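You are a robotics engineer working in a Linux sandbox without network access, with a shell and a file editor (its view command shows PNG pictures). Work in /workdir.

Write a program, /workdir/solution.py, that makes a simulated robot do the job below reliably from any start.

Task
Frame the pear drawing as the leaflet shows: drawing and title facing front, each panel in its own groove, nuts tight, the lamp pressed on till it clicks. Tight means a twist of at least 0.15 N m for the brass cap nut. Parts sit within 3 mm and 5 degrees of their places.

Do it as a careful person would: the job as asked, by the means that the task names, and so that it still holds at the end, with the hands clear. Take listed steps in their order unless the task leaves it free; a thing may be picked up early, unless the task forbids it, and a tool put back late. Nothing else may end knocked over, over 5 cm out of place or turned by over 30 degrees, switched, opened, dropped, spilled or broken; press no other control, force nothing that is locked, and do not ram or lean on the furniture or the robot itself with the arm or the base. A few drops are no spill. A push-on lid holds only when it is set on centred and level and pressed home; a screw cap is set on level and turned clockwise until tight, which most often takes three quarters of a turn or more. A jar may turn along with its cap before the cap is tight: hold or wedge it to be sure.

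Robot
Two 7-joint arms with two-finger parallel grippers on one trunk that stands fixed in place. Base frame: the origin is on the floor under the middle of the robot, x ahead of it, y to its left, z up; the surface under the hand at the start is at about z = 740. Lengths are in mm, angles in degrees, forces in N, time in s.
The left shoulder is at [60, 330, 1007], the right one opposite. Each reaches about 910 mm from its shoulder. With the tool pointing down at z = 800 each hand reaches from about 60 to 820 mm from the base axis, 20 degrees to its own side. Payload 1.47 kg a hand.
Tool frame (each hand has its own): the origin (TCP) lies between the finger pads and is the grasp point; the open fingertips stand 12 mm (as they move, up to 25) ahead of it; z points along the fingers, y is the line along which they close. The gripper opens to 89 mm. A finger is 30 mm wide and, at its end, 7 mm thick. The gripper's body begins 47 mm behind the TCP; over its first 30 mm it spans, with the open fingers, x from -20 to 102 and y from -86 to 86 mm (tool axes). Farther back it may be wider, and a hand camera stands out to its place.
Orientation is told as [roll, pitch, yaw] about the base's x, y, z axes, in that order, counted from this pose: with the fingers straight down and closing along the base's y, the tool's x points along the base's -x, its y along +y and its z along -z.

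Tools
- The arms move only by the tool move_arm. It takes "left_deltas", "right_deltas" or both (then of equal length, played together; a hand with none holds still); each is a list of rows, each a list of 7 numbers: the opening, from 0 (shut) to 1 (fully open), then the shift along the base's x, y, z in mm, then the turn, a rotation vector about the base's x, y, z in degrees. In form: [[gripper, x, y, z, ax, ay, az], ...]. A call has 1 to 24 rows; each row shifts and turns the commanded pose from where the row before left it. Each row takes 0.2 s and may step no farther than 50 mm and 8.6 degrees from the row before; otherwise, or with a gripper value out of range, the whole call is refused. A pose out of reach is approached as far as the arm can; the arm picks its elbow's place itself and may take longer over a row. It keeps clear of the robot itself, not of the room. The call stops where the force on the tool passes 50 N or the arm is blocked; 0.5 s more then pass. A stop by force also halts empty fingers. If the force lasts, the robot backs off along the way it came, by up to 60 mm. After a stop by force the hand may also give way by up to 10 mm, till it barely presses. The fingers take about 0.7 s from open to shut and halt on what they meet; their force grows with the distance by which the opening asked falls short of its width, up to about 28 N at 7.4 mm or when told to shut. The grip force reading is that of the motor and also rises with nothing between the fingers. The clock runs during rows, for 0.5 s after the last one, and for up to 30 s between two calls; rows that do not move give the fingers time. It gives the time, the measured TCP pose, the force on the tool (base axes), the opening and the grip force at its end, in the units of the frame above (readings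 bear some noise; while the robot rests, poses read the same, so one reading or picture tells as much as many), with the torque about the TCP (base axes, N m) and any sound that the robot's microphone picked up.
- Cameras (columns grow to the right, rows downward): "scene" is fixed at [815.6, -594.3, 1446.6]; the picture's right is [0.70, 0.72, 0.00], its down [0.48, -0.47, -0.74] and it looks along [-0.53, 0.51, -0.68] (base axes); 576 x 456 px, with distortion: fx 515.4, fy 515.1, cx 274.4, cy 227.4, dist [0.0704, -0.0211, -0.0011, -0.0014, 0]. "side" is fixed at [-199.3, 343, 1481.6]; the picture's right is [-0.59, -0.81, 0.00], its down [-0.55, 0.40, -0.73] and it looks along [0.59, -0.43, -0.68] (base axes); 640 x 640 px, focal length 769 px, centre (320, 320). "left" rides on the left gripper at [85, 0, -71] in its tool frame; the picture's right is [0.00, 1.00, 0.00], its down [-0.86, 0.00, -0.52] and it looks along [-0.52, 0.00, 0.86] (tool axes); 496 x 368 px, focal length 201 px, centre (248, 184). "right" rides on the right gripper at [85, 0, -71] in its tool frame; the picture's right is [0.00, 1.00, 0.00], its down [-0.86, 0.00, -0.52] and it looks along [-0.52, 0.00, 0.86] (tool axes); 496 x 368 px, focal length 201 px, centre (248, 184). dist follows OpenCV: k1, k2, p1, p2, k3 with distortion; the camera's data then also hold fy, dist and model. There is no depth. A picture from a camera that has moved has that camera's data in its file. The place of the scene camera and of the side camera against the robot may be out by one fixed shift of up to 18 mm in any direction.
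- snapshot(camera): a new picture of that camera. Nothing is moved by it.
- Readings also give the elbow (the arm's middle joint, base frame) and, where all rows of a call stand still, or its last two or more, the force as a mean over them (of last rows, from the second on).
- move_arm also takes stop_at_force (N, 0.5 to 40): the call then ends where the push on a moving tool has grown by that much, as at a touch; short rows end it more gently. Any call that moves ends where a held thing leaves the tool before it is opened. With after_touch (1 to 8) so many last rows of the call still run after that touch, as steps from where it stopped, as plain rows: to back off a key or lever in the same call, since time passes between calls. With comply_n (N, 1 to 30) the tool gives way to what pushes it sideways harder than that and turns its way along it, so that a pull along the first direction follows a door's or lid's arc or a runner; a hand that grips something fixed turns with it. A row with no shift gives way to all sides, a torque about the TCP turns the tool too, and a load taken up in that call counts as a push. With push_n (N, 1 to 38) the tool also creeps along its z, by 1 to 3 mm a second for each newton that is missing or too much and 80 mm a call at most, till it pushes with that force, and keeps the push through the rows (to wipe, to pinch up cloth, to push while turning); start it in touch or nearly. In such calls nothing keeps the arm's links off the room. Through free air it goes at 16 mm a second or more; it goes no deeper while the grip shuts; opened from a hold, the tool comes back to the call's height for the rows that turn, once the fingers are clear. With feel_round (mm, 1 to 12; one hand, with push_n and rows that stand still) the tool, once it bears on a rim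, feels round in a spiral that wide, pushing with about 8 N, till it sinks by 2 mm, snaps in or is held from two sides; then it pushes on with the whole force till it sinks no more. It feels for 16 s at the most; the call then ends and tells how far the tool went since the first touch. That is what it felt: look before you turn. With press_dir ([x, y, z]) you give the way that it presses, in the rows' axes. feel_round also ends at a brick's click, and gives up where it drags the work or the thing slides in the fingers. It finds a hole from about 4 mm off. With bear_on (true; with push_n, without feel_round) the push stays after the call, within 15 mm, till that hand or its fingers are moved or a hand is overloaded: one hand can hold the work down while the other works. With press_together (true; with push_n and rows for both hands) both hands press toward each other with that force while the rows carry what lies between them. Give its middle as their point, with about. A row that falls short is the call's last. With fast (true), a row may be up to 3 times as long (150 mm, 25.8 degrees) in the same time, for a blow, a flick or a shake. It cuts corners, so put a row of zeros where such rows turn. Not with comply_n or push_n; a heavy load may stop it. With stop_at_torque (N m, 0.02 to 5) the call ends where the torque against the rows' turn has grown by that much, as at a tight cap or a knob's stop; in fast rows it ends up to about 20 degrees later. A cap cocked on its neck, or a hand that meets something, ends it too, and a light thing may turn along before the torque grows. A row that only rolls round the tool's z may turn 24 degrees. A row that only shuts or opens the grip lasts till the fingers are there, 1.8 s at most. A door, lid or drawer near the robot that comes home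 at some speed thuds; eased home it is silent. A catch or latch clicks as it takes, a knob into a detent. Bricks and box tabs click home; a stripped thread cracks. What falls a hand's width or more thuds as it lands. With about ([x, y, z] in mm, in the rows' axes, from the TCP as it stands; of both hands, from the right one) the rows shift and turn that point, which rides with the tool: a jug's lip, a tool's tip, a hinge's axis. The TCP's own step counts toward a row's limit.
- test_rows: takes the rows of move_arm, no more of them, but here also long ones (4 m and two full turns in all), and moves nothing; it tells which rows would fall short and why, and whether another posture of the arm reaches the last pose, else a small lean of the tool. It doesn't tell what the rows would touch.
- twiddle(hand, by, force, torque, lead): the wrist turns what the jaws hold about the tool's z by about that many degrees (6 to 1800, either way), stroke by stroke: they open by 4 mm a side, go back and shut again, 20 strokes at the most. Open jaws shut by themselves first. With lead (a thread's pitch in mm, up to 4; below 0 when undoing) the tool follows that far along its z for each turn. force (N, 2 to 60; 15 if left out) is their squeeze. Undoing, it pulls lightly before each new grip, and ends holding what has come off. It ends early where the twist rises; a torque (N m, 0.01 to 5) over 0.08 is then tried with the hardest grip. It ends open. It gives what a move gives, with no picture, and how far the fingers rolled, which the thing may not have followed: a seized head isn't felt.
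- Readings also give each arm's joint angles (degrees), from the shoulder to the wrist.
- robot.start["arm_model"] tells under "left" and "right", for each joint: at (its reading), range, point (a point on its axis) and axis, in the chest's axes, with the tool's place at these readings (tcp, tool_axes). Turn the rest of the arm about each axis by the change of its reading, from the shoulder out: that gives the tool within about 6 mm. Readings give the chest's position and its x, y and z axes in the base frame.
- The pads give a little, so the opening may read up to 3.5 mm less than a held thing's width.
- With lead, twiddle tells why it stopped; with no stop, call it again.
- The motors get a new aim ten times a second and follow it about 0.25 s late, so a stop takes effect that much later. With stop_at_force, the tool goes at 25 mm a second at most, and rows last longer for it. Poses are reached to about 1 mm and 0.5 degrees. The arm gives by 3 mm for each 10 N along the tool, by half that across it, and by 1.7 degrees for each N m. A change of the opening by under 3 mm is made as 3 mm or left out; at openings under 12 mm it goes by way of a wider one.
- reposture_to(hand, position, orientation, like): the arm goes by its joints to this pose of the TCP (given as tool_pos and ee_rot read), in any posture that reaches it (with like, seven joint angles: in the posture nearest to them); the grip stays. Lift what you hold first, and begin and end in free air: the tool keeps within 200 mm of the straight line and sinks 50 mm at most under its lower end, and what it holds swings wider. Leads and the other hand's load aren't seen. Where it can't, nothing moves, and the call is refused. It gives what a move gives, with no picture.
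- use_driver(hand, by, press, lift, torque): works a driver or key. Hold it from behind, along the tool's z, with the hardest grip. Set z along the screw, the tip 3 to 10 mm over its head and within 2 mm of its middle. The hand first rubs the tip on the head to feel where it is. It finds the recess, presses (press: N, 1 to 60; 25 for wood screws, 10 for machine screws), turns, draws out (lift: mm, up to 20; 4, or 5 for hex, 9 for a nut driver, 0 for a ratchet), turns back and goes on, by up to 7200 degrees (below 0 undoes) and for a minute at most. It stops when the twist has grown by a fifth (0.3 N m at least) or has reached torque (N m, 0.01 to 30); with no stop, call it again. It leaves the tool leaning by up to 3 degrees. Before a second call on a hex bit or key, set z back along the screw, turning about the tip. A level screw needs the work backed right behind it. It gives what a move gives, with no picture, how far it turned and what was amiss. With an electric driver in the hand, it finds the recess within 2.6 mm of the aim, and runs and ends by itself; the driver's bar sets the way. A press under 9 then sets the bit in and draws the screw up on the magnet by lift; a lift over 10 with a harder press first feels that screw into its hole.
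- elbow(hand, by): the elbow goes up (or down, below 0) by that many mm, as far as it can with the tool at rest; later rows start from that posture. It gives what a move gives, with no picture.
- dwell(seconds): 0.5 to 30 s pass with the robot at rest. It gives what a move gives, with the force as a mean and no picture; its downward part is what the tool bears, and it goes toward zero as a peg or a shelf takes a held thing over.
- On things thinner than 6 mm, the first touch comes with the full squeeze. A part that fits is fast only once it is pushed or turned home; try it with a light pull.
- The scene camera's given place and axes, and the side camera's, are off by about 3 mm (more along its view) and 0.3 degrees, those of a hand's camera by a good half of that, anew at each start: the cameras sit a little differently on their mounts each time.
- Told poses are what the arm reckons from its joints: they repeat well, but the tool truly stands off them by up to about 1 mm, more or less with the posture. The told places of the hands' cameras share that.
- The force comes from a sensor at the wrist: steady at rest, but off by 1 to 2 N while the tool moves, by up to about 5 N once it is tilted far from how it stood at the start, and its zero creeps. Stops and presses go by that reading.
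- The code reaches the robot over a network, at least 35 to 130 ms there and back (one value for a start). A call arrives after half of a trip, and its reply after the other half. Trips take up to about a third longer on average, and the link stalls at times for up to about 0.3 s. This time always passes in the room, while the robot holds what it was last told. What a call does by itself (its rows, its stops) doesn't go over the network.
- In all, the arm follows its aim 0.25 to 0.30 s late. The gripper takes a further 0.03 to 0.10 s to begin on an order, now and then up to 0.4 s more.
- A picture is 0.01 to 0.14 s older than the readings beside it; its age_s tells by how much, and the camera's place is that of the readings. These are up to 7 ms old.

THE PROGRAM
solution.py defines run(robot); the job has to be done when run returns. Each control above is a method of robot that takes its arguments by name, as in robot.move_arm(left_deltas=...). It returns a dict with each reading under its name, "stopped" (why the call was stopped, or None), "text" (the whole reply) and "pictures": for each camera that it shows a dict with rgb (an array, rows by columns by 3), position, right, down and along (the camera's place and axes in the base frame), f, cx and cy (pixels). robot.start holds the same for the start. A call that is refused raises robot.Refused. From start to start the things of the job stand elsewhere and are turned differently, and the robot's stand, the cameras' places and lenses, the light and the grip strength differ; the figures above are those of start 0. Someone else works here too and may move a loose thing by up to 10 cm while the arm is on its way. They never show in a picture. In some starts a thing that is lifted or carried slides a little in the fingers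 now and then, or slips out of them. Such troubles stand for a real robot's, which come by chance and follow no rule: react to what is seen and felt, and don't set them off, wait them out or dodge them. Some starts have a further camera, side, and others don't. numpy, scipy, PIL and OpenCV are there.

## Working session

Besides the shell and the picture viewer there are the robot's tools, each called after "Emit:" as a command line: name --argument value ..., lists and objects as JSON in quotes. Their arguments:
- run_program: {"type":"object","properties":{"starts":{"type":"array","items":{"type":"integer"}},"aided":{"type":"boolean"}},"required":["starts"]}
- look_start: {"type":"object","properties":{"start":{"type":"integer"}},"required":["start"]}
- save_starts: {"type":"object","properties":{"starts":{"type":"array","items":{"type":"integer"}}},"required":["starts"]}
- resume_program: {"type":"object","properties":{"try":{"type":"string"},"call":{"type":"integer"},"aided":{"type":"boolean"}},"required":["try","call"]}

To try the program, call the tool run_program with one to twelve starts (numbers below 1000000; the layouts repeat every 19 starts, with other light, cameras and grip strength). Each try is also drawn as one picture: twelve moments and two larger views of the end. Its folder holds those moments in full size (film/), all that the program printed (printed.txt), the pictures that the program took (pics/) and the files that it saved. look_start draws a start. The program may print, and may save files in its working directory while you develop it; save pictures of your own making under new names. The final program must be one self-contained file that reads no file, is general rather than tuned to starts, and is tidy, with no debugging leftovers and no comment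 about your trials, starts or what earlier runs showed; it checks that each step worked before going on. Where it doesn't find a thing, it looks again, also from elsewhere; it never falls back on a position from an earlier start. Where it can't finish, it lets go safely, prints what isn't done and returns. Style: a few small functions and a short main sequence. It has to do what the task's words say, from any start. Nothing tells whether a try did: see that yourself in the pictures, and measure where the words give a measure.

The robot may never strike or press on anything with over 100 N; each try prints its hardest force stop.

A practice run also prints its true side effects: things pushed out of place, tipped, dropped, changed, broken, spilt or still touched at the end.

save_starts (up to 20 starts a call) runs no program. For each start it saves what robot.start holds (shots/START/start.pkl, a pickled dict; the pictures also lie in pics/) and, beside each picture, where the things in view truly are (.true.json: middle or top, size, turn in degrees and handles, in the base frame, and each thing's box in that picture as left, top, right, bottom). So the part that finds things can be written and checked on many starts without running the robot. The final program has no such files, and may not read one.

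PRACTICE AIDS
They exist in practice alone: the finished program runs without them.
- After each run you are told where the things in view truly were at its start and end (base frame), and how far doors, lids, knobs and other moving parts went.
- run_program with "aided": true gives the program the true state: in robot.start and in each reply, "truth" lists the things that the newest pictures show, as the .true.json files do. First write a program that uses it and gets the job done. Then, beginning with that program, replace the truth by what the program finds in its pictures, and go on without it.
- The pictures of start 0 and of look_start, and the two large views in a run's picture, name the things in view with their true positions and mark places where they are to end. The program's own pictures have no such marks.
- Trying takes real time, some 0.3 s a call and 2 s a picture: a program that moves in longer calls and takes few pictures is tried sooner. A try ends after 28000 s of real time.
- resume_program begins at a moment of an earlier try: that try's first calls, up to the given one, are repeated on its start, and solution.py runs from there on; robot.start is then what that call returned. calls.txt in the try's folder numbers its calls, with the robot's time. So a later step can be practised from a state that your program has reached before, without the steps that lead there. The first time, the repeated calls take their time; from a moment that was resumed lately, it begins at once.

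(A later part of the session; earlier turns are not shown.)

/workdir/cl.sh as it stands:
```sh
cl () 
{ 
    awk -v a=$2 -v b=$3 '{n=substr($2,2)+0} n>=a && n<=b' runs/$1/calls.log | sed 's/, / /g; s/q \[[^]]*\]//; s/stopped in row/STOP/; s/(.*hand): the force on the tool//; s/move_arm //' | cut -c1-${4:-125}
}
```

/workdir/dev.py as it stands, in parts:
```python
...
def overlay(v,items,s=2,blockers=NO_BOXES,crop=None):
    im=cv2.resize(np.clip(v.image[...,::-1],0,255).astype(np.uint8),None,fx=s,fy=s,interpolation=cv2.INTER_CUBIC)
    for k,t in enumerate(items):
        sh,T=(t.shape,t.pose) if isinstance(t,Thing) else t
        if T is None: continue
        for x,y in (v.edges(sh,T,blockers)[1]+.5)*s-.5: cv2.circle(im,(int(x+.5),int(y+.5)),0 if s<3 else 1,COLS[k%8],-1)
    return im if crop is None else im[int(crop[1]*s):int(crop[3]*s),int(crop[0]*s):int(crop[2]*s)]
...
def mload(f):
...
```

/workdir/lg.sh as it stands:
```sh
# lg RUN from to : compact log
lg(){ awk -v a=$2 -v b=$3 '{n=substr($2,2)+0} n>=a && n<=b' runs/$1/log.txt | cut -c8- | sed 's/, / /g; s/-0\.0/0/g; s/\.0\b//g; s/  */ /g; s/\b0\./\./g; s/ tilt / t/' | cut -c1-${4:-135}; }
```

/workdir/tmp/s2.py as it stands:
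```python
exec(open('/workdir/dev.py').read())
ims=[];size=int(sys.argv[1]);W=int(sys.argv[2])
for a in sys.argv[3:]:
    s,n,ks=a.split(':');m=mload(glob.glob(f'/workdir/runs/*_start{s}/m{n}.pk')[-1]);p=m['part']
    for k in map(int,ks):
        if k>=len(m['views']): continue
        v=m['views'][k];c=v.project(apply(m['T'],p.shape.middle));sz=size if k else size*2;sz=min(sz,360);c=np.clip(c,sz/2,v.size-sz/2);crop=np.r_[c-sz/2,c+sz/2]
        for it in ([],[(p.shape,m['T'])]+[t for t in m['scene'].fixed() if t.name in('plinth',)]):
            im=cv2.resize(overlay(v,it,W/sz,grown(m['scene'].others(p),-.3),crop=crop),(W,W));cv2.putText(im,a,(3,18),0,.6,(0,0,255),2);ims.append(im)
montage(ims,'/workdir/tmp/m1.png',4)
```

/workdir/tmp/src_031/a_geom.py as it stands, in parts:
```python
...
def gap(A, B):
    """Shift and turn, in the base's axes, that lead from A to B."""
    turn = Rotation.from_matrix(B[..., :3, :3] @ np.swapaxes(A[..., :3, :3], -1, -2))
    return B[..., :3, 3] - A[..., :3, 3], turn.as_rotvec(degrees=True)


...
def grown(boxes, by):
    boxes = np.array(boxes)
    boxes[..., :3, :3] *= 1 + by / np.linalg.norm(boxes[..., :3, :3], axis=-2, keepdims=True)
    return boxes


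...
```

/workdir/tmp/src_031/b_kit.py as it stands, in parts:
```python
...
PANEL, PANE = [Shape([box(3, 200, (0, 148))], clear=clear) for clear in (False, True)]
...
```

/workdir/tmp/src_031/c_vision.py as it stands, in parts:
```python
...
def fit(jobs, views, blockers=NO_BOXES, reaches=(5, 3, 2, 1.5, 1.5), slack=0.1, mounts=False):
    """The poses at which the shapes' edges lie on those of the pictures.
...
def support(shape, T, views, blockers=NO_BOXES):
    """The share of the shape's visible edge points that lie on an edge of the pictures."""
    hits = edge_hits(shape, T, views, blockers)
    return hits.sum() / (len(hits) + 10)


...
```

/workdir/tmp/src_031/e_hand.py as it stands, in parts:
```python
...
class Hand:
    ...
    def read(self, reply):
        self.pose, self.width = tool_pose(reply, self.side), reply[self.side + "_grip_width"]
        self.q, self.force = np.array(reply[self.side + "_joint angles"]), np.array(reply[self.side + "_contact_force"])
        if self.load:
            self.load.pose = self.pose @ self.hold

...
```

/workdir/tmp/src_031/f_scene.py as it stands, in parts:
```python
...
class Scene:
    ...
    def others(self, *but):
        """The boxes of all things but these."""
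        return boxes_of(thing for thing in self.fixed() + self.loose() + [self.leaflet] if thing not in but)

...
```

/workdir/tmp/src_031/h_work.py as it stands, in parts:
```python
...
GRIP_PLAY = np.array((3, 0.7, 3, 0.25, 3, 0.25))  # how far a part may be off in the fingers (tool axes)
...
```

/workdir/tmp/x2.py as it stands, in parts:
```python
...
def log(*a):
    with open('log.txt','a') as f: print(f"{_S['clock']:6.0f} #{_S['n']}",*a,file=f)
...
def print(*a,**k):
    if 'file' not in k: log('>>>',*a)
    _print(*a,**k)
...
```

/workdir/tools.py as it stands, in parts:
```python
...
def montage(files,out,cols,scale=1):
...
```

```bash
cd /workdir && cat > tmp/st1.py <<'E'
import re,glob,sys
for r in sorted(glob.glob('runs/028_start*')+glob.glob('runs/031_start*')):
    out=[];cur=None
    for l in open(r+'/log.txt'):
        if 'PLAN' in l:
            m=re.search(r'PLAN (.*?) (left|right) .*lean (\d+)/(\d+).* to (\w+)',l);cur=[m.group(1).split()[-1][:4]+m.group(2)[0]+(m.group(4) if m.group(4)!='0' else ''),0,0,[],m.group(1)];out.append(cur)
        elif cur and 'dip aim' in l: cur[1]+=1
        elif cur and 'meas d' in l:
            cur[2]+=1
            if cur[2]==1: cur[3]=[float(x) for x in re.search(r'meas d \[(.*?)\]',l).group(1).split(',')]
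    print(r[5:8],r[-2:],' '.join(f"{c[0]}:{c[1]}"+(f"({c[3][0]:.1f})" if c[3] else '') for c in out if c[4] in('backing board','pear drawing','window mount','clear pane'))[:150])
    big=[(c[0],[round(x) for x in c[3]]) for c in out if c[3] and (max(map(abs,c[3][:3]))>3 or max(map(abs,c[3][3:]))>2) and c[4]!='title']
    if big: print('       slides',str(big).replace(', ',' ')[:250])
E
python tmp/st1.py; python tmp/s2.py 150 330 53:192:01 53:204:01 56:207:01 56:216:01
```

```text
028 19 boarl:1(-0.1) drawr:1(2.4) mounr:1(0.4) paner:4(0.5)
       slides [('armr' [2 -1 1 0 -2 0])]
028 21 boarl:1(0.2) drawl:1(0.6) mounl:1(0.4) panel:1(0.4)
       slides [('railr' [0 -1 9 0 0 0]) ('postr60' [0 -13 -7 0 0 0]) ('boarl' [0 -2 -5 1 0 0]) ('drawl' [1 -3 0 0 0 0]) ('armr' [5 -1 1 0 -4 0])]
028 23 boarl:1(0.2) drawl:1(-1.5) mounl:1(-1.5) panel:1(-1.0)
028 24 boarl15:1(-0.1) drawr15:1(-0.1) mounr15:1(-0.3) panel:1(-0.6)
028 26 boarl:1(-0.1) drawl:1(0.6) mounl:1(0.4) panel:1(0.2)
       slides [('postl60' [0 -42 9 -15 0 0])]
028 27 boarl:1(0.0) drawl:1(1.2) mounl:1(1.2) panel:1(0.5)
028 28 boarl:1(-0.6) drawl:2(0.5) mounr:2(0.1) panel:1(0.5)
       slides [('armr' [4 0 0 0 -5 0])]
028 29 boarl:1(-0.4) drawl:1(-0.8) mounl:1(-0.8) panel:1(-0.2)
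       slides [('postl60' [1 5 -2 2 0 0]) ('boarl' [0 -1 -6 0 0 0]) ('raill' [0 0 -4 0 0 0])]
028 31 boarl:1(0.9) drawl:1(0.3) mounl:2(0.2) panel:3(0.3)
028 32 boarl:1(0.7) drawl:1(0.4) mounl:1(0.3) panel:1(0.3)
028 33 boarl:1(0.5) drawl:5(0.6) mounl:1(0.5) panel:1(-0.1)
028 37 boarl30:15(-0.0) boarl30:15(-0.2) boarl30:15(-0.3) boarl30:15(-0.6) boarl30:15(-0.2) boarl30:15(-0.0) boarl30:15(0.3)
031 38 boarl:1(-0.1) drawr:1(-0.2) mounr:1(-0.1) paner:1(0.2)
       slides [('postr60' [0 -5 -7 -6 0 0]) ('mounr' [0 0 -5 0 0 0])]
031 39 boarl:1(1.4) drawl:1(0.6) mounl:1(0.9) panel:1(0.7)
       slides [('postl90' [0 -4 1 1 0 0])]
031 40 boarl:1(0.5) drawl:1(0.2) mounl:1(0.4) panel:1(0.4)
031 41 boarl:1(-0.2) drawl:2(-0.0) mounl:1(0.2) panel:1(0.3)
       slides [('armr' [3 0 2 0 -1 0])]
031 44 boarl:1(-0.6) drawl:1(-0.7) mounl:2(-0.6) panel:1(-0.5)
031 47 boarl:2(0.0) drawl:1(0.5) mounr:1(1.1) panel:1(1.0)
031 49 boarl:1(-0.1) drawl:1(-0.5) mounl:1(-0.2) panel:1(0.6)
       slides [('railr' [0 -1 -6 0 0 0]) ('postr45' [0 0 -4 0 1 0]) ('boarl' [0 -1 -4 0 0 0]) ('railr' [0 1 -7 1 0 0])]
031 51 boarl:1(0.4) drawl:1(-0.4) mounl:2(-0.0) panel:0 panel:15(-0.1) panel:15(-0.1) panel:1(-0.1)
       slides [('drawl' [0 -1 -4 0 0 0]) ('armr' [3 -1 0 0 -4 0])]
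031 53 boarl:2(0.2) drawl:9(2.9) mounr:0 mounr:0 mounr:0 mounr:0 mounr:0 mounr:0 mounr:0 mounr:0 mounr:0 mounr:0
       slides [('postl' [0 0 -4 0 0 0])]
031 54 boarl:1(0.6) drawl:1(0.0) mounr:1(0.1) panel:5(0.4)
031 55 boarl15:1(-0.1) drawr15:1(0.7) mounr15:1(0.8) panel15:1(0.2)
031 56 boarl30:1(0.7) drawl30:1(-0.1) mounl30:1(-0.9) mounl30:0 mounl30:0 mounl30:0 mounl30:0 mounl30:0 mounl30:0 mounl30:0 mounl30:0 mounl30:0
```

View /workdir/tmp/m1.png

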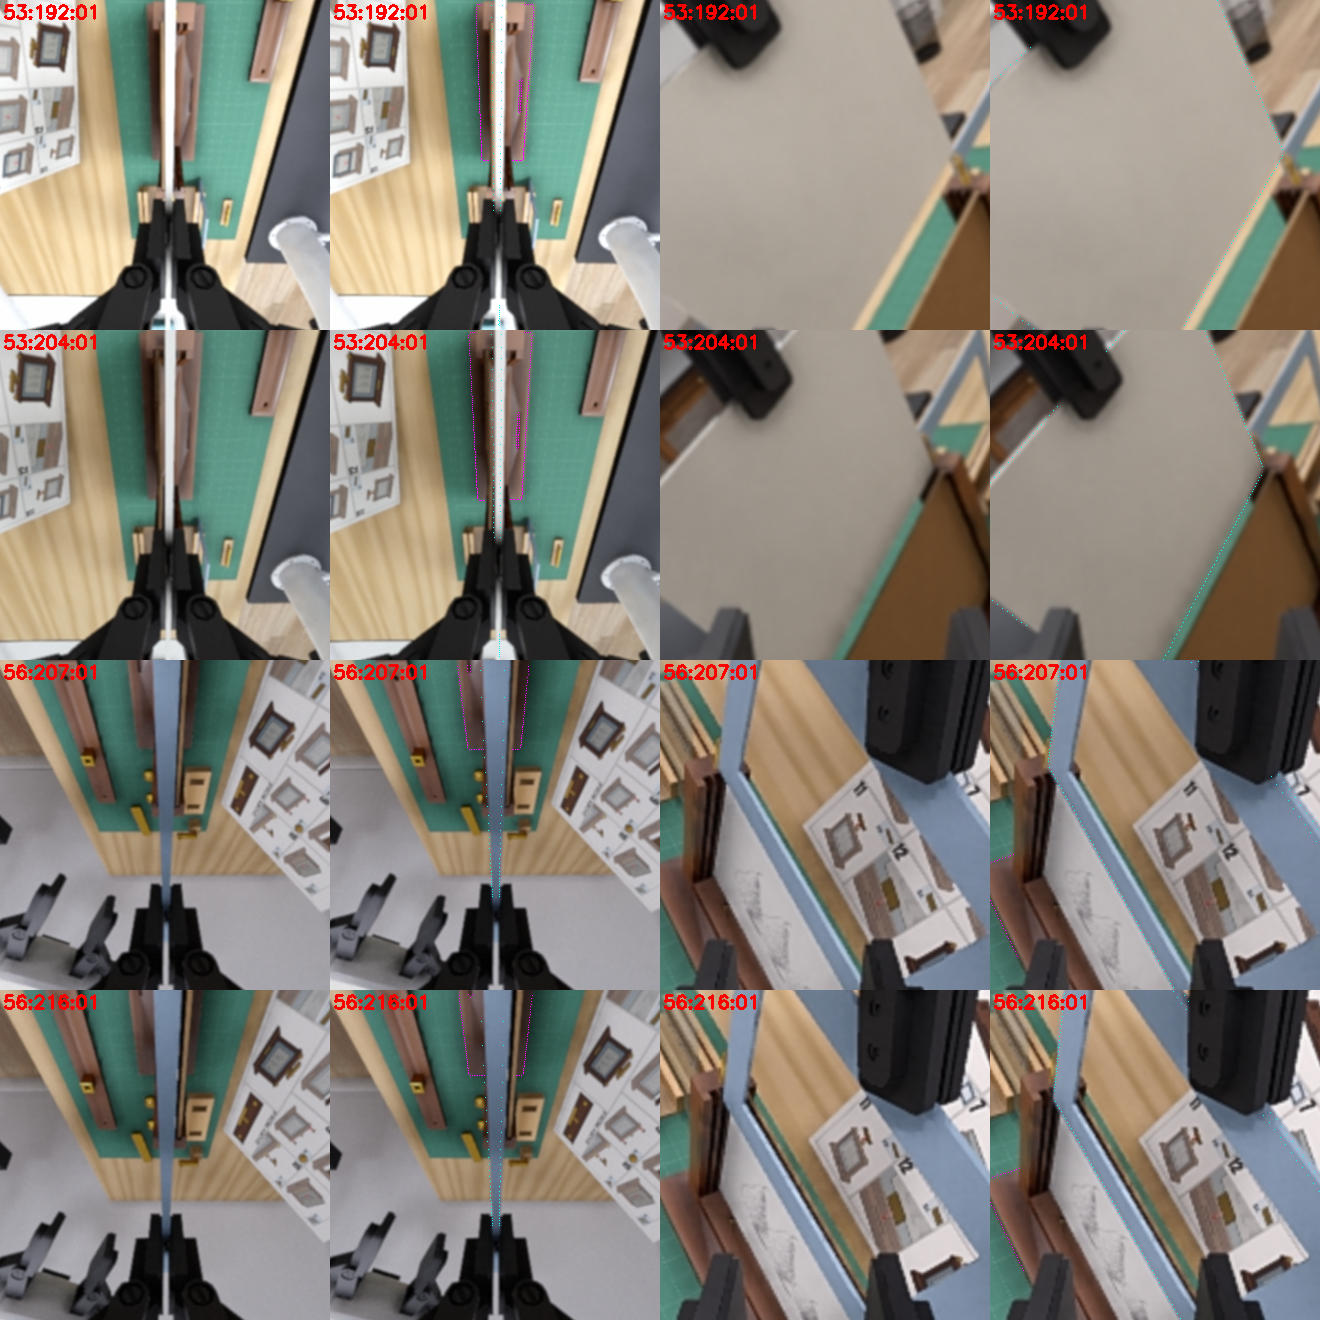

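```bash
cd /workdir && sed -n '/def mload/,/^def [a-z]*(/p' dev.py | head -40; sed -n '/def overlay/,/^def /p' dev.py | head -30; head -12 dev.py
```

```text
def mload(f):
    m=load(f);st=m['state'];sc=Scene();sc.board=sc.plinth.pose=sc.holders.pose=st['board'];sc.leaflet.pose=st['leaflet'];sc.known=True;sc.rack=st.get('rack');sc.plinth.pose=st.get('plinth',st['board'])
    for p,(T,k) in zip(sc.parts,st['parts']): p.pose,p.seat=T,None if k is None else SEATS[k]
    hs={k:FakeHand(k) for k in('left','right')}
    for k in hs: hs[k].mount=st['mounts'][k];hs[k].scene=sc
    m['views']=[View(p,hs[k],rb) for p,k,rb in m['views']]
    for v,b in zip(m['views'],m.get('backs',())): v.backdrop=b and View(b[0],hs[b[1]],b[2])
    m['scene']=sc;m['part']=sc.parts[m['part']];m['hands']=hs
    return m
def mshow(run,ns,s=2,plain=False,cols=2,size=None):
def overlay(v,items,s=2,blockers=NO_BOXES,crop=None):
    im=cv2.resize(np.clip(v.image[...,::-1],0,255).astype(np.uint8),None,fx=s,fy=s,interpolation=cv2.INTER_CUBIC)
    for k,t in enumerate(items):
        sh,T=(t.shape,t.pose) if isinstance(t,Thing) else t
        if T is None: continue
        for x,y in (v.edges(sh,T,blockers)[1]+.5)*s-.5: cv2.circle(im,(int(x+.5),int(y+.5)),0 if s<3 else 1,COLS[k%8],-1)
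    return im if crop is None else im[int(crop[1]*s):int(crop[3]*s),int(crop[0]*s):int(crop[2]*s)]
def vortho(v,o,u,w,ur,wr,s=1,grid=100):
import sys,glob,pickle,time
sys.path.insert(0,'/workdir')
for _f in sorted(glob.glob('/workdir/src/*.py')): exec(compile(open(_f).read(),_f,'exec'))
from tools import load,montage,truth,lastrun
np.set_printoptions(precision=2,suppress=True,linewidth=200)
def tool(p,yaw=0,pitch=0,roll=0): return pose(p,Rotation.from_euler('xyz',[roll,pitch,yaw],degrees=True).as_matrix()@np.diag([-1.,1,-1]))
class FakeHand:
    def __init__(s,side='right'): s.mount=pose();s.side=side;s.backdrop=None
def survey_views(s):
    f=sorted(glob.glob(f'/workdir/runs/*_start{s}/survey.pk'))[-1]
    hs={k:FakeHand(k) for k in('left','right')}
    return [View(p,hs[k],rb) for p,k,rb in load(f)]
```

```bash
cd /workdir && cat > tmp/a1.py <<'E'
exec(open('/workdir/dev.py').read())
m=mload('runs/031_start53/m192.pk');p=m['part'];V=m['views'];sc=m['scene'];b=sc.others(p)
T0=m['guesses'][-1];F=m['frame']
print('guess',gap(T0,m['T']))
for name,vs in (('own',V[:1]),('other',V[1:]),('both',V)):
    for sig in (GRIP_PLAY,np.array((3,.2,3,.15,3,.15))):
        T=fit([(PANEL,T0,sig,F)],vs,b,(3,2,1.5,1.5),.8)[0]
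        print(name,np.r_[gap(T0,T)],[round(support(PANEL,T,[v],b),2) for v in V])
print([round(support(PANEL,T0,[v],b),2) for v in V])
ims=[overlay(V[0],[(PANEL,T0),(PANEL,m['T']),sc.plinth],5,crop=(190,30,310,300))]
ims.append(overlay(V[1],[(PANEL,T0),(PANEL,m['T']),sc.plinth]+[t for t in sc.parts if t.seat and t.name=='post'],3,crop=(100,0,400,368)))
ims=[cv2.copyMakeBorder(i,0,1350-i.shape[0],0,0,0) for i in ims]
cv2.imwrite('tmp/m1.png',np.hstack(ims))
E
python tmp/a1.py
```

```text
guess (array([ 2.91, -1.99,  0.52]), array([-0.73, -0.47,  0.11]))
own [ 1.66 -9.21  3.45 -3.33 -0.49  0.06] [np.float64(0.6), np.float64(0.12)]
own [ 0.05 -8.03  3.11 -2.96 -0.01  0.05] [np.float64(0.07), np.float64(0.06)]
other [ 1.58 -0.12  0.65  0.02 -0.23 -0.13] [np.float64(0.44), np.float64(0.43)]
other [ 0.57  0.05  0.52  0.08 -0.16 -0.07] [np.float64(0.15), np.float64(0.28)]
both [ 2.09 -0.38  0.79 -0.12 -0.49  0.05] [np.float64(0.74), np.float64(0.46)]
both [ 0.64 -0.08  0.63  0.02 -0.17 -0.  ] [np.float64(0.19), np.float64(0.28)]
[np.float64(0.08), np.float64(0.25)]
```

View /workdir/tmp/m1.png

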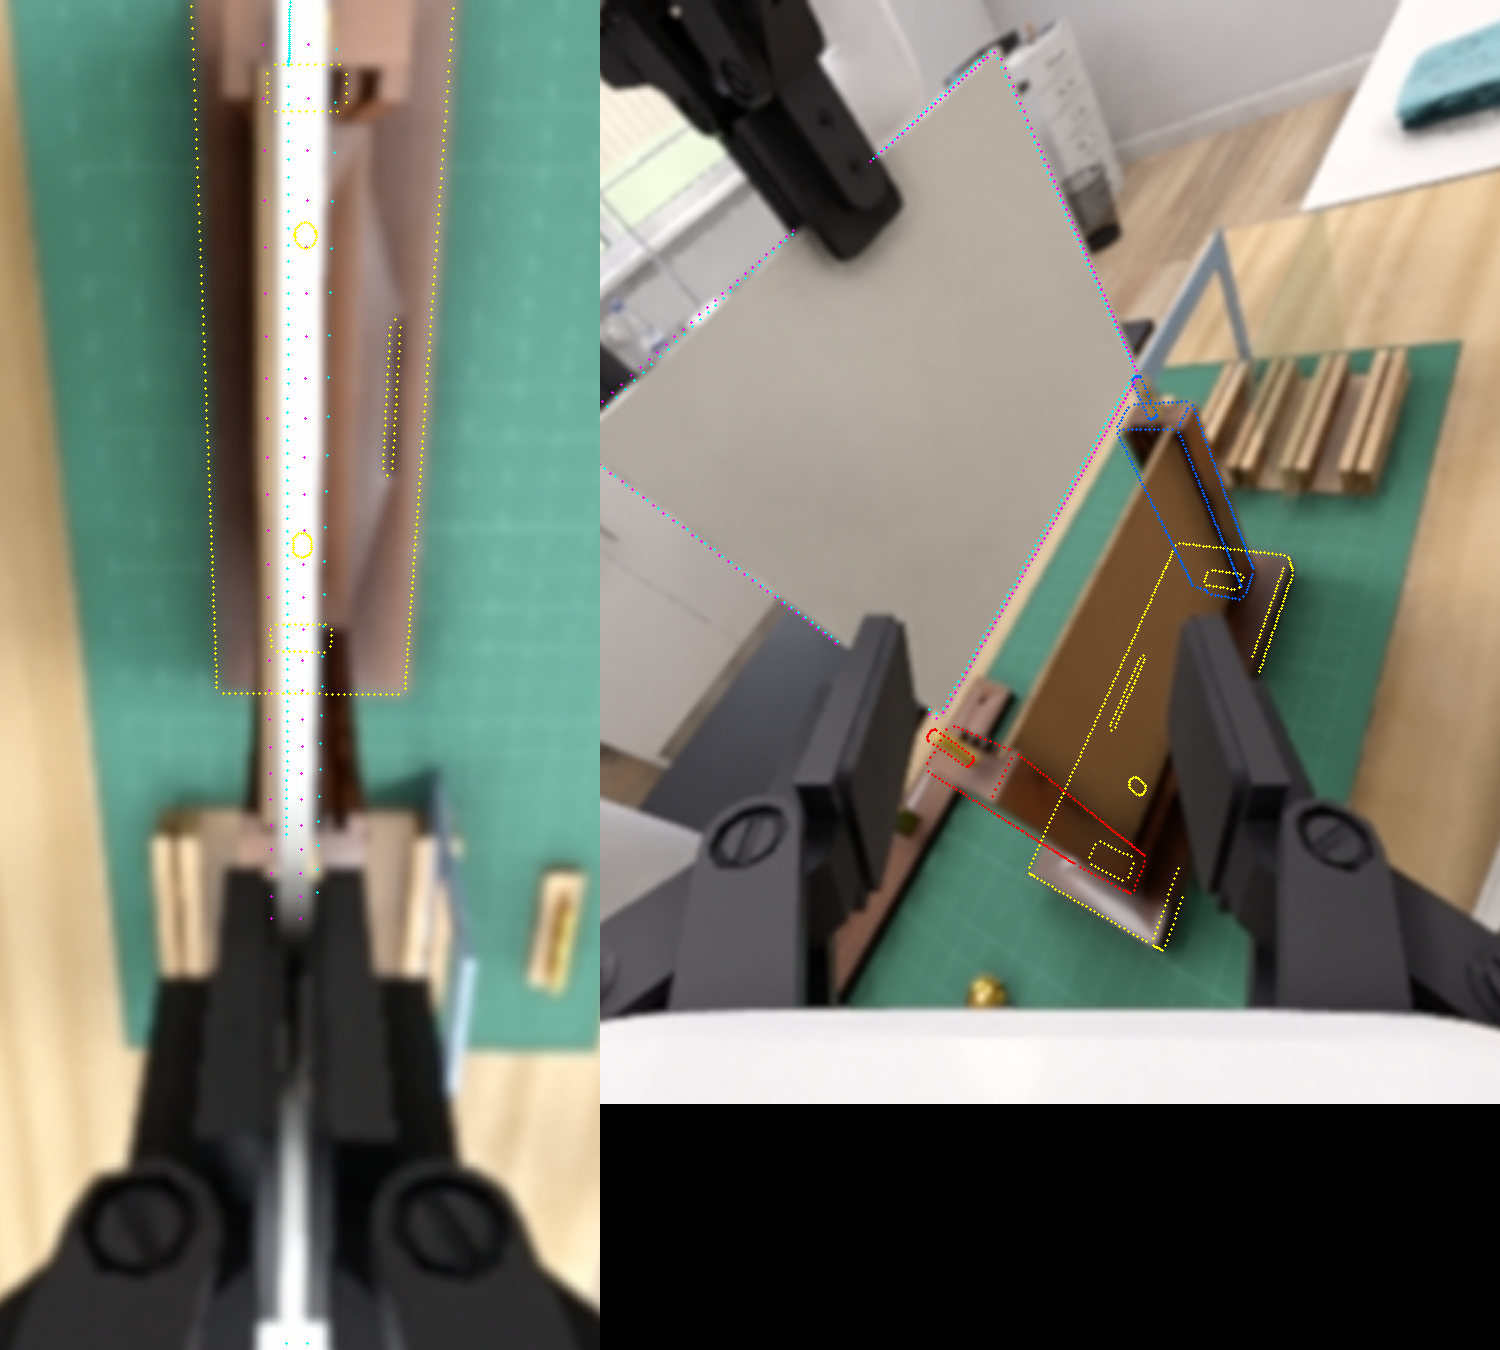

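```bash
cd /workdir && . ./lg.sh; grep -n "PLAN clear\|>>>" runs/031_start51/log.txt | cut -c1-120; n=$(grep "PLAN clear" runs/031_start51/log.txt | sed -n 2p | awk '{print substr($2,2)}'); lg 031_start51 $n $((n+50)) 130; n=$(grep "PLAN clear" runs/031_start54/log.txt | sed -n 1p | awk '{print substr($2,2)}'); lg 031_start54 $n $((n+55)) 130
```

```text
8:   104 #38 >>> Trouble: the short rail slipped out of the fingers
72:   521 #275 PLAN clear pane left c22 w3 lean 1/0 tip[0.0, 0.0, 135.0] to clear pane [494.0, 104.0, 784.0] (1s, real 7
76:   534 #284 >>> Trouble: the clear pane slipped out of the fingers
78:   558 #301 PLAN clear pane left c22 w3 lean 2/0 tip[0.0, 0.0, 135.0] to clear pane [494.0, 104.0, 784.0] (1s, real 8
127:   661 #412 >>> Trouble: the clear pane doesn't go into its seat
135:   738 #455 PLAN clear pane left c22 w3 lean 3/0 tip[0.0, 0.0, 135.0] to clear pane [494.0, 104.0, 784.0] (0s, real 
187:   852 #575 >>> Trouble: the clear pane doesn't go into its seat
194:   934 #617 PLAN clear pane left c22 w3 lean 2/0 tip[0.0, 0.0, 135.0] to clear pane [494.0, 104.0, 784.0] (0s, real 
266:  1642 #858 >>> The drawing is framed.
#301 survey 8 [500 104.3] [('long rail' [370 -41 754]) ('nut' [517 -90 756]) ('nut' [470 -97 756]) ('lamp arm' [556 -251 792]) ('l
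#301 PLAN clear pane left c22 w3 lean 2/0 tip[0 0 135] to clear pane [494 104 784] (1s real 838)
#304 seen [-.2 0 0 0 -.1 .3] support .29
#308 seen [0 0 0 0 .1 .1] support .21
#318 meas d [-.1 -1.2 .9 -.1 0 0] goal [.1 -.1 0] off [-.3 -1.1 185.5 0 .2 0] sup [.39 .15] 
#321 meas d [.2 1 -.2 -.1 0 0] goal [0 -.1 0] off [-.3 1.8 154.7 -.1 .2 .1] sup [.36 .1] 
#322 dip aim [0 -.1 0] foot [.2 1.5 148.3] F [0 -.2 .6]
#324 meas d [0 .7 0 0 0 0] goal [0 .1 .1] off [.2 2.1 148.2 .5 .3 0] sup [.36 .19] 
#327 meas d [-.1 -.9 0 .3 0 -.1] goal [.1 -.1 -.1] off [-.2 -1.1 155.3 .1 .2 0] sup [.35 .13] 
#328 dip aim [.1 -.1 -.1] foot [.5 1.8 148.4] F [.1 -.2 .4]
#330 meas d [.2 -3.3 .1 -.5 0 0] goal [0 .1 .1] off [.6 -1.5 148.5 .3 .2 0] sup [.35 .24] 
#333 meas d [-.3 1.2 -.2 .4 0 -.1] goal [.1 -.1 -.1] off [-.2 -.9 155.2 .3 .3 0] sup [.36 .14] 
#334 dip aim [.1 -.7 -.1] foot [.1 .7 147.9] F [-.1 -.2 .1]
#336 meas d [.5 -2 .1 -.3 0 0] goal [0 .1 .1] off [.6 -1.4 147.9 .6 .4 0] sup [.35 .26] 
#339 meas d [-.5 2.5 0 .4 .1 .1] goal [.1 -.1 0] off [.2 -1.1 154.9 .2 .2 0] sup [.35 .13] 
#340 dip aim [.6 .6 0] foot [.5 2 148.2] F [-.3 -.1 -.9]
#342 meas d [.1 .2 .1 -.2 .1 0] goal [.1 -.1 0] off [.5 2.3 148.3 .4 .4 0] sup [.32 .16] 
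#345 meas d [-.2 .2 .7 -.1 -.1 0] goal [.1 -.1 0] off [.2 2.2 155.7 .3 .3 0] sup [.27 .13] 
#346 dip aim [-.9 -.2 0] foot [-.8 .5 148.5] F [.1 .2 .7]
#348 meas d [.3 -1.2 -.7 .1 0 0] goal [0 0 0] off [-.5 -.6 147.8 .7 .3 0] sup [.35 .21] 
#351 meas d [-.4 .5 .2 -.1 0 -.1] goal [.1 0 0] off [-1.4 -.4 156 .4 .3 -.2] sup [.39 .13] 
#274 PLAN clear pane left c21 w3 lean 1/0 tip[0 0 135] to clear pane [394 -45 784] (1s real 784)
#277 seen [-.2 0 0 0 -.2 0] support .29
#281 seen [-.1 0 0 -.1 .4 .1] support .68
#291 meas d [.4 1.1 -.7 -.2 0 -.1] goal [.3 .1 0] off [-.2 .7 184.1 -.1 -.3 -.2] sup [.11 .26] 
#294 meas d [-1.6 2.8 1.4 .7 .1 0] goal [.3 .1 0] off [-.7 3 157.4 .6 -.1 -.2] sup [.21 .3] 
#297 meas d [1.7 -1.9 -1.4 -.5 -.2 0] goal [.3 .1 -.1] off [.5 -2.1 183.6 -.5 .1 .1] sup [.07 .28] 
#300 meas d [-.9 -.1 -.8 0 .2 .1] goal [.3 .1 0] off [0 -.5 154 -.2 .3 .4] sup [.16 .24] 
#301 dip aim [.3 .1 0] foot [1 -.2 147.1] F [.1 .1 0]
#303 meas d [0 0 -.3 -.1 0 0] goal [.3 .1 0] off [.7 -.3 146.8 -.4 .2 .4] sup [.1 .23] 
#306 meas d [-.6 .4 .2 .1 -.1 -.3] goal [.3 .1 0] off [-.8 1.2 155.1 0 .2 0] sup [.09 .23] 
#307 dip aim [.3 .1 0] foot [.5 -2.2 146.7] F [-.4 -.8 .1]
#309 meas d [.1 1.2 -.8 -.1 0 .1] goal [.2 -.1 .1] off [.3 -1 145.8 -.7 .2 .3] sup [.18 .23] 
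#312 meas d [-.5 .2 3.2 .3 .1 0] goal [.3 .1 0] off [-.7 1 159.1 .4 .4 .2] sup [.1 .31] 
#315 meas d [1.2 -2.2 -2.6 -.3 0 .1] goal [.2 .1 0] off [1.8 -1.7 152.5 -.2 0 -.2] sup [.1 .27] 
#318 meas d [-.8 .6 -.1 .1 -.1 -.2] goal [.3 .1 0] off [-1.1 .6 155.2 -.1 -.2 -.4] sup [.12 .24] 
#319 dip aim [.4 -.5 0] foot [.8 -2.5 145.5] F [-.3 .1 -.2]
#321 meas d [.6 -.8 .1 -.3 .1 .3] goal [.2 -.1 .1] off [1.2 -3.1 145.5 -1.2 -.1 -.1] sup [.1 .26] 
#324 meas d [1 -22.3 1.4 -8.4 -.4 .1] goal [.3 .1 0] off [1.9 -23.7 157.3 -8.8 -.4 -.1] sup [.53 .04] 
#327 meas d [-1.8 -.6 -2.6 .2 .3 -.2] goal [.3 .2 0] off [-2 -.5 183.5 -.1 .3 -.2] sup [.1 .05] 
```

```bash
cd /workdir && cat > tmp/s3.py <<'E'
exec(open('/workdir/dev.py').read())
ims=[]
for a in sys.argv[1:]:
    s,n=a.split(':');m=mload(glob.glob(f'/workdir/runs/*_start{s}/m{n}.pk')[-1]);p=m['part']
    v=[v for v in m['views'] if v.hand.side!=m['side']][0]
    ims.append(overlay(v,[],1.3));ims.append(overlay(v,[(p.shape,m['T'])],1.3,grown(m['scene'].others(p),-.3)))
    if v.backdrop:
        d=np.abs(v.image-v.backdrop.image)*6;ims.append(cv2.resize(np.clip(d[...,::-1],0,255).astype(np.uint8),None,fx=1.3,fy=1.3))
montage(ims,'/workdir/tmp/m1.png',3)
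E
python tmp/s3.py 51:321 54:294 55:220
```

```text
(no output)
```

View /workdir/tmp/m1.png

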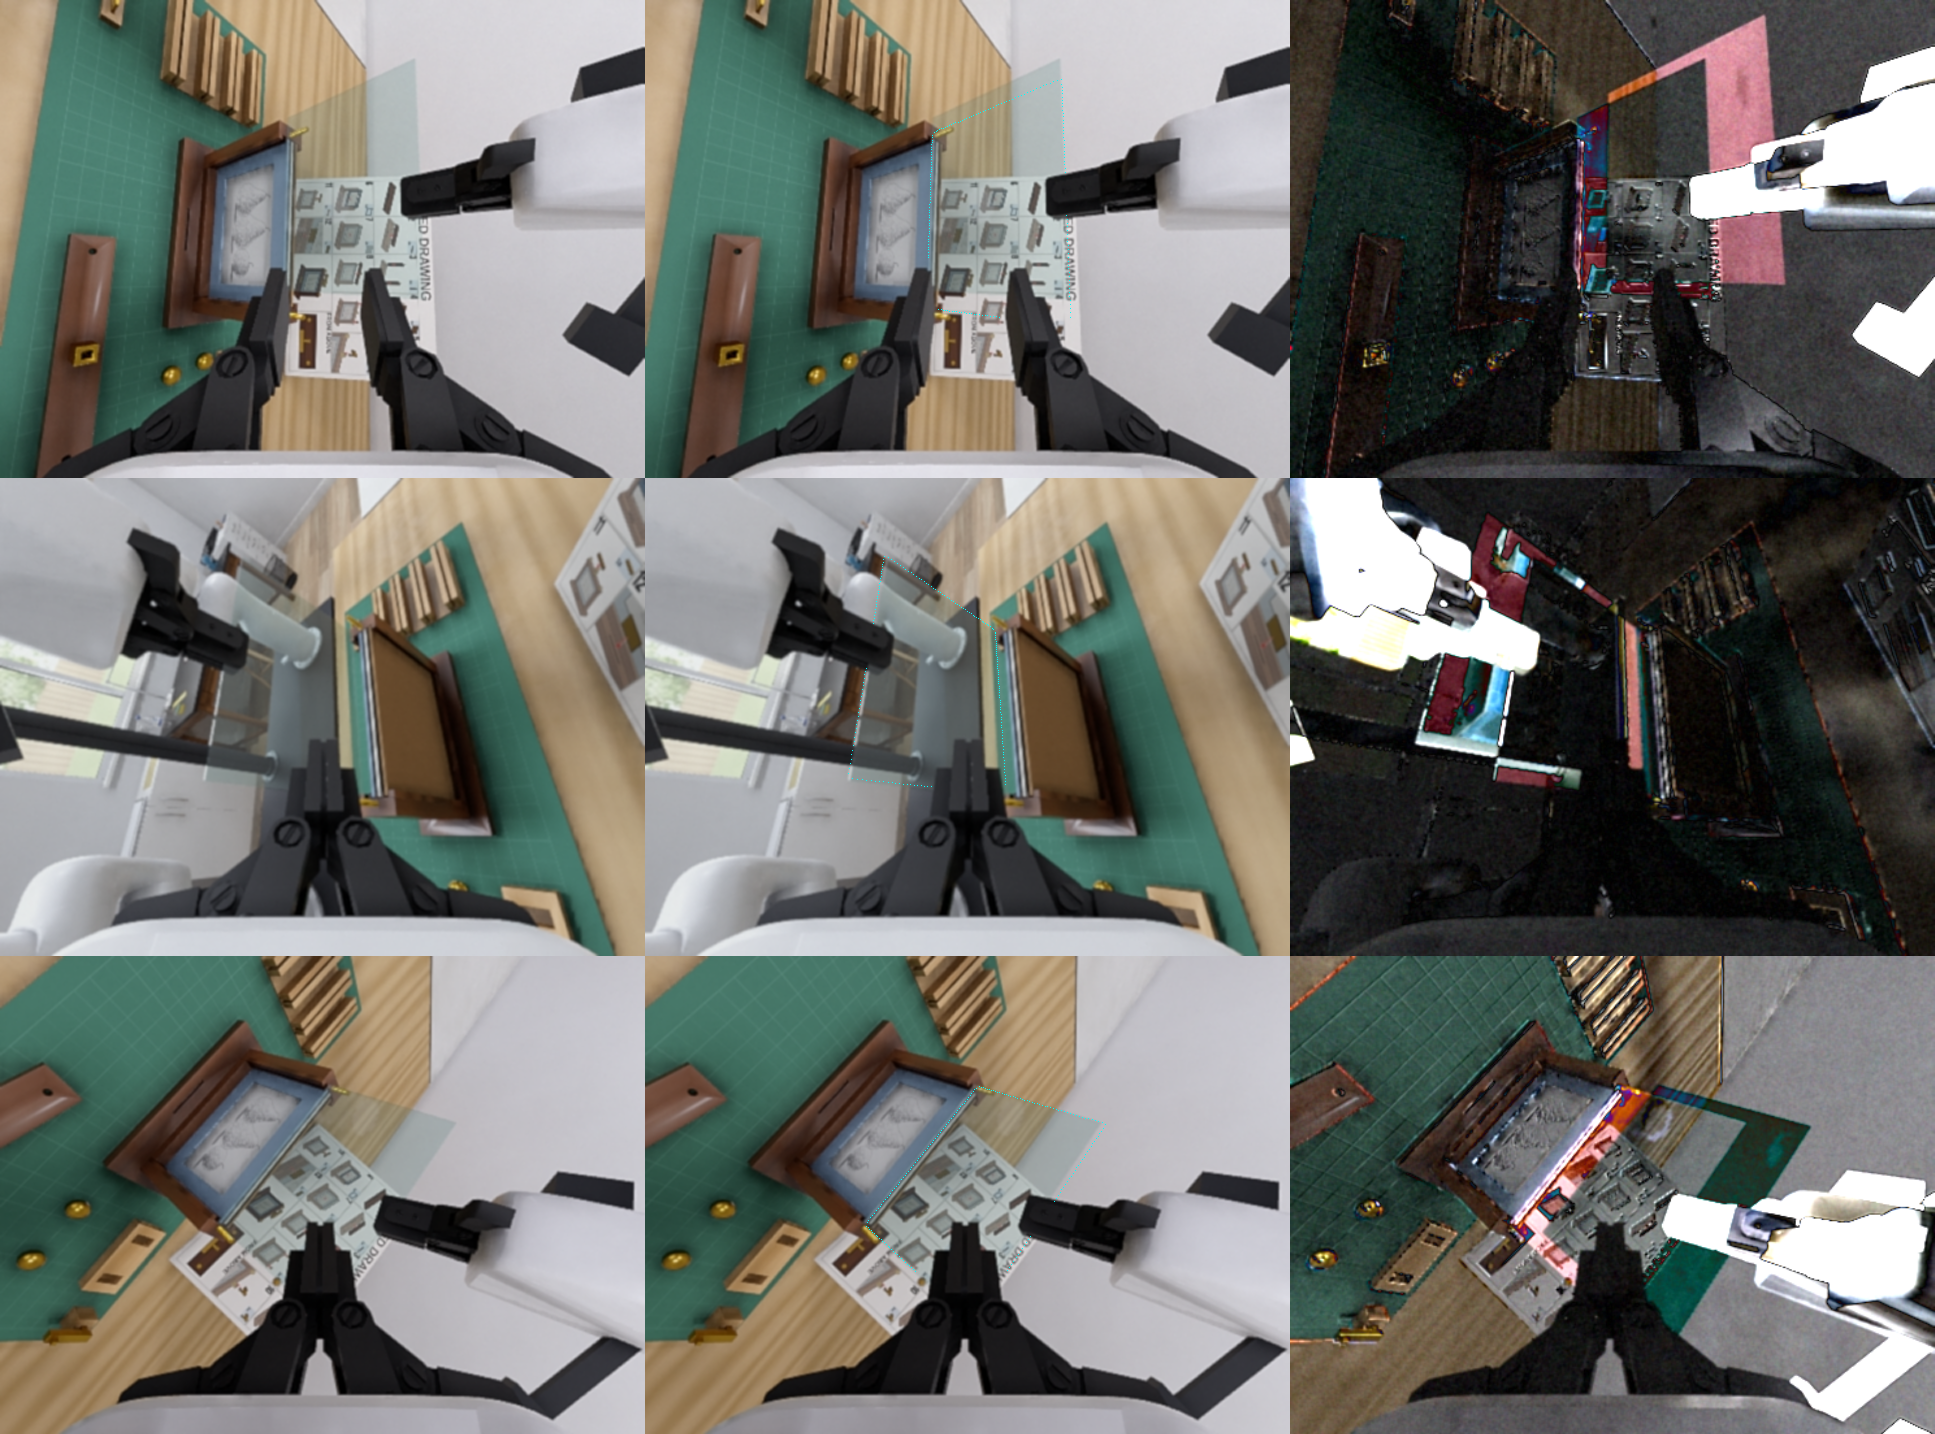

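```bash
cd /workdir
. ./lg.sh; for s in 41 44 49 54 38 40; do echo "== $s"; lg 031_start$s 0 2000 170 | grep -B3 ">>> Trouble" | grep -v "^--" | cut -c1-150 | grep -v "meas d" | head -24; done
```

```text
== 41
#49 PLAN post left c20 w40 lean 37/60 tip[0 -3 95] to post [454 211 754] (3s real 241)
#55 seen [.3 -.2 .2 -.2 0 0] support .39
#58 >>> Trouble: the fingers missed the post
#80 grooves [0 -.6]
#80 PLAN post left c20 w40 lean 38/60 tip[0 -3 95] to post [454 211 754] (6s real 299)
#86 seen [1.1 0 0 0 .1 0] support .35
#89 >>> Trouble: the fingers missed the post
#110 grooves [0 -.6]
#110 PLAN post left c21 w40 lean 39/60 tip[0 -3 95] to post [454 211 754] (2s real 360)
#114 seen [.3 .4 -.1 0 .1 -.2] support .40
#117 >>> Trouble: the fingers missed the post
#137 grooves [0 -.6]
#137 PLAN post left c19 w40 lean 35/60 tip[0 -3 95] to post [454 211 754] (2s real 411)
#141 seen [-.6 -.4 .3 -.2 0 -.3] support .36
#144 >>> Trouble: the fingers missed the post
#164 grooves [0 -.6]
#164 PLAN post left c20 w40 lean 37/60 tip[0 -3 95] to post [454 211 754] (2s real 461)
#168 seen [.2 -.2 .4 -.2 0 -.2] support .38
#171 >>> Trouble: the fingers missed the post
#338 dip aim [2.1 -.5 -.2] foot [1.1 .8 13] F [0 .4 .3]
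#341 >>> Trouble: the post doesn't go into its seat
== 44
#415 dip aim [.2 .3 .3] foot [-.1 .8 .1] F [1.1 -.1 3.1]
#421 >>> Trouble: the title isn't in its slot
== 49
#272 seen [1.1 .3 .3 -.1 0 -.1] support .78
#276 seen [.6 -.6 .1 .6 -.3 0] support .77
#277 ! right move_arm [288.8 -366.9 799.2] [.2 -.3 .3] [.02 .03 .01] stopped in row 6 (right hand): the held thing left the tool; the commanded pose i
#277 >>> Trouble: the right hand didn't get through: stopped in row 6 (right hand): the held thing left the tool; the commanded pose is now the measur
== 54
#24 grooves [0 0 1 0]
#24 PLAN short rail right c16 w40 lean 0/0 tip[0 0 5] to short rail [405 -45 768] (2s real 221)
#28 seen [.7 .9 .9 -.8 -.2 .2] support .76
#30 >>> Trouble: the fingers met something on their way to the short rail
#78 PLAN post right c15 w40 lean 30/30 tip[0 3 81] to post [405 -152 754] (8s real 317)
#82 seen [-1 1.8 .4 0 0 0] support .79
#86 seen [0 -.5 0 -.1 -.2 0] support .73
#86 >>> Trouble: the post is no longer where it was
== 38
#293 PLAN nut right c5 w24 lean 0/0 tip[0 0 3] to nut [405 -200 949] (2s real 868)
#297 seen [.1 .7 .1 0 0 0] support .69
#300 >>> Trouble: the fingers missed the nut
#347 seen [-.4 -1.1 0 0 0 0] support .71
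#351 seen [-.9 -.1 .1 0 0 0] support .62
#352 ! right move_arm [416.4 -359.1 804.5] [-.5 0 -.2] [.01 08 01] stopped in row 7 (right hand): the held thing left the tool; the commanded pose is 
#352 >>> Trouble: the nut slipped out of the fingers
== 40
#386 PLAN lamp right c16 w22 lean 0/0 tip[0 0 5] to lamp [467 -45 998] (0s real 1772)
#389 seen [-.5 .4 -.1 .1 -.2 -.2] support .81
#392 >>> Trouble: the fingers missed the lamp
```

```bash
cd /workdir && . ./cl.sh; . ./lg.sh; cl 031_start41 56 58 130; lg 031_start41 172 260 130 | grep -v "meas d" | head -12; lg 031_start41 172 260 130 | grep "meas d" | head -4;  echo; cl 031_start38 298 300 130; cl 031_start40 390 392 130; cl 031_start54 29 30 130; lg 031_start44 415 421 140; python tmp/s2.py 100 330 41:55:0 38:297:0 40:389:0 54:28:0 54:86:0 44:421:01 49:276:0
```

```text
   115 #56 l 3  [429.9 -78.4 807.9] [26.6 27.5 105.2] F [-0.1 0.3 0.3] M [-0.02 -0.02 0.03] w 52.1   
   117 #57 l 5 8 [422.3 -90.9 788.5] [26.4 28.0 104.7] F [-0.1 0.1 0.2] M [-0.01 -0.02 0.02] w 52.1   
   118 #58 l 1  [422.1 -90.8 788.5] [26.5 28.0 104.7] F [-0.2 0.1 0.3] M [-0.02 -0.02 -0.01] w 45.5   
#195 survey 8 [449.3 104.3] [('post' [425 -102 779]) ('post' [575 32 756]) ('long rail' [306 -121 754]) ('nut' None) ('nut' None) 
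#195 grooves [0 1]
#195 grooves [0 -.6]
#195 PLAN post left c18 w40 lean 29/60 tip[0 -12 90] to post [454 211 754] (2s real 527)
#199 seen [1.1 1.3 .5 -.2 .1 .1] support .68
#203 seen [-.2 1.3 .6 -.1 0 -.1] support .67
#223 dip aim [-.1 -.1 -.2] foot [.2 .3 6.3] F [0 -1 -1]
#230 PLAN post right c27 w40 lean 17/75 tip[0 2 79] to post [454 -2 754] (1s real 599)
#235 seen [.4 1 .3 .2 0 -.1] support .55
#239 seen [-.7 .3 .5 0 .1 -.4] support .52
#254 dip aim [.1 0 -.2] foot [.5 .1 15.5] F [.1 -.3 1]
#213 meas d [-.1 2.1 .1 .3 .1 0] goal [-.1 -.1 -.2] off [.3 2.2 41.1 .4 0 -.2] sup [.45 .58] 
#216 meas d [-.6 -1.2 -1.2 -.9 .1 0] goal [-.1 -.1 -.2] off [-.2 -1.5 21.3 -.9 -.1 .4] sup [.39 .56] 
#219 meas d [.3 .6 .2 .7 0 -.1] goal [-.1 -.1 -.2] off [-.3 .7 22.1 .6 .5 -.1] sup [.35 .6] 
#222 meas d [0 -.4 -.2 -.5 0 0] goal [-.1 -.1 -.2] off [-.2 -1 21.4 -.6 -.1 0] sup [.39 .57] 

   557 #298 r 3  [371.8 -334.7 799.4] [0.2 -0.3 120.2] F [-0.1 0.0 -0.3] M [0.01 -0.02 0.0] w 35.8   
   558 #299 r 6 8 [370.6 -333.8 774.5] [-0.1 0.1 120.1] F [0.0 0.2 -0.3] M [-0.02 -0.01 0.0] w 35.8   
   560 #300 r 1  [370.8 -333.8 774.5] [-0.2 0.1 120.1] F [0.1 0.1 -0.2] M [-0.01 0.0 0.0] w 0.0   
   945 #390 r 3  [448.2 -366.3 800.4] [0.0 0.1 -158.2] F [0.5 -0.3 0.6] M [0.05 0.08 -0.02] w 33.9   
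   946 #391 r 5 8 [448.7 -367.1 775.3] [0.0 0.1 -158.2] F [0.7 -0.6 0.4] M [0.09 0.1 -0.02] w 33.9   
   948 #392 r 1  [448.8 -367.1 775.5] [0.0 0.1 -158.2] F [0.8 -0.4 0.5] M [0.07 0.12 -0.03] w 0.0   
    82 #29 r 3  [249.3 26.7 800.1] [0.2 -1.0 -80.2] F [0.5 0.2 -0.3] M [-0.03 0.08 -0.01] w 51.9   
    84 #30 r 5 8 [249.1 26.2 784.4] [0.3 -0.9 -80.3] F [-0.1 -0.7 2.3] M [0.03 0.04 -0.03] w 51.9  STOP 5  changed by as much as w
#415 dip aim [.2 .3 .3] foot [-.1 .8 .1] F [1.1 -.1 3.1]
#417 meas d [0 0 0 0 0 0] goal [.2 .4 -.1] off [-.3 .3 .1 .1 -.2 0] sup [.16 .22] 
#421 meas d [0 -.4 5.6 -.2 -.2 0] goal [0 .3 -.1] off [-.1 0 5.8 .1 -.4 -.1] sup [.52 .45] 
#421 >>> Trouble: the title isn't in its slot
```

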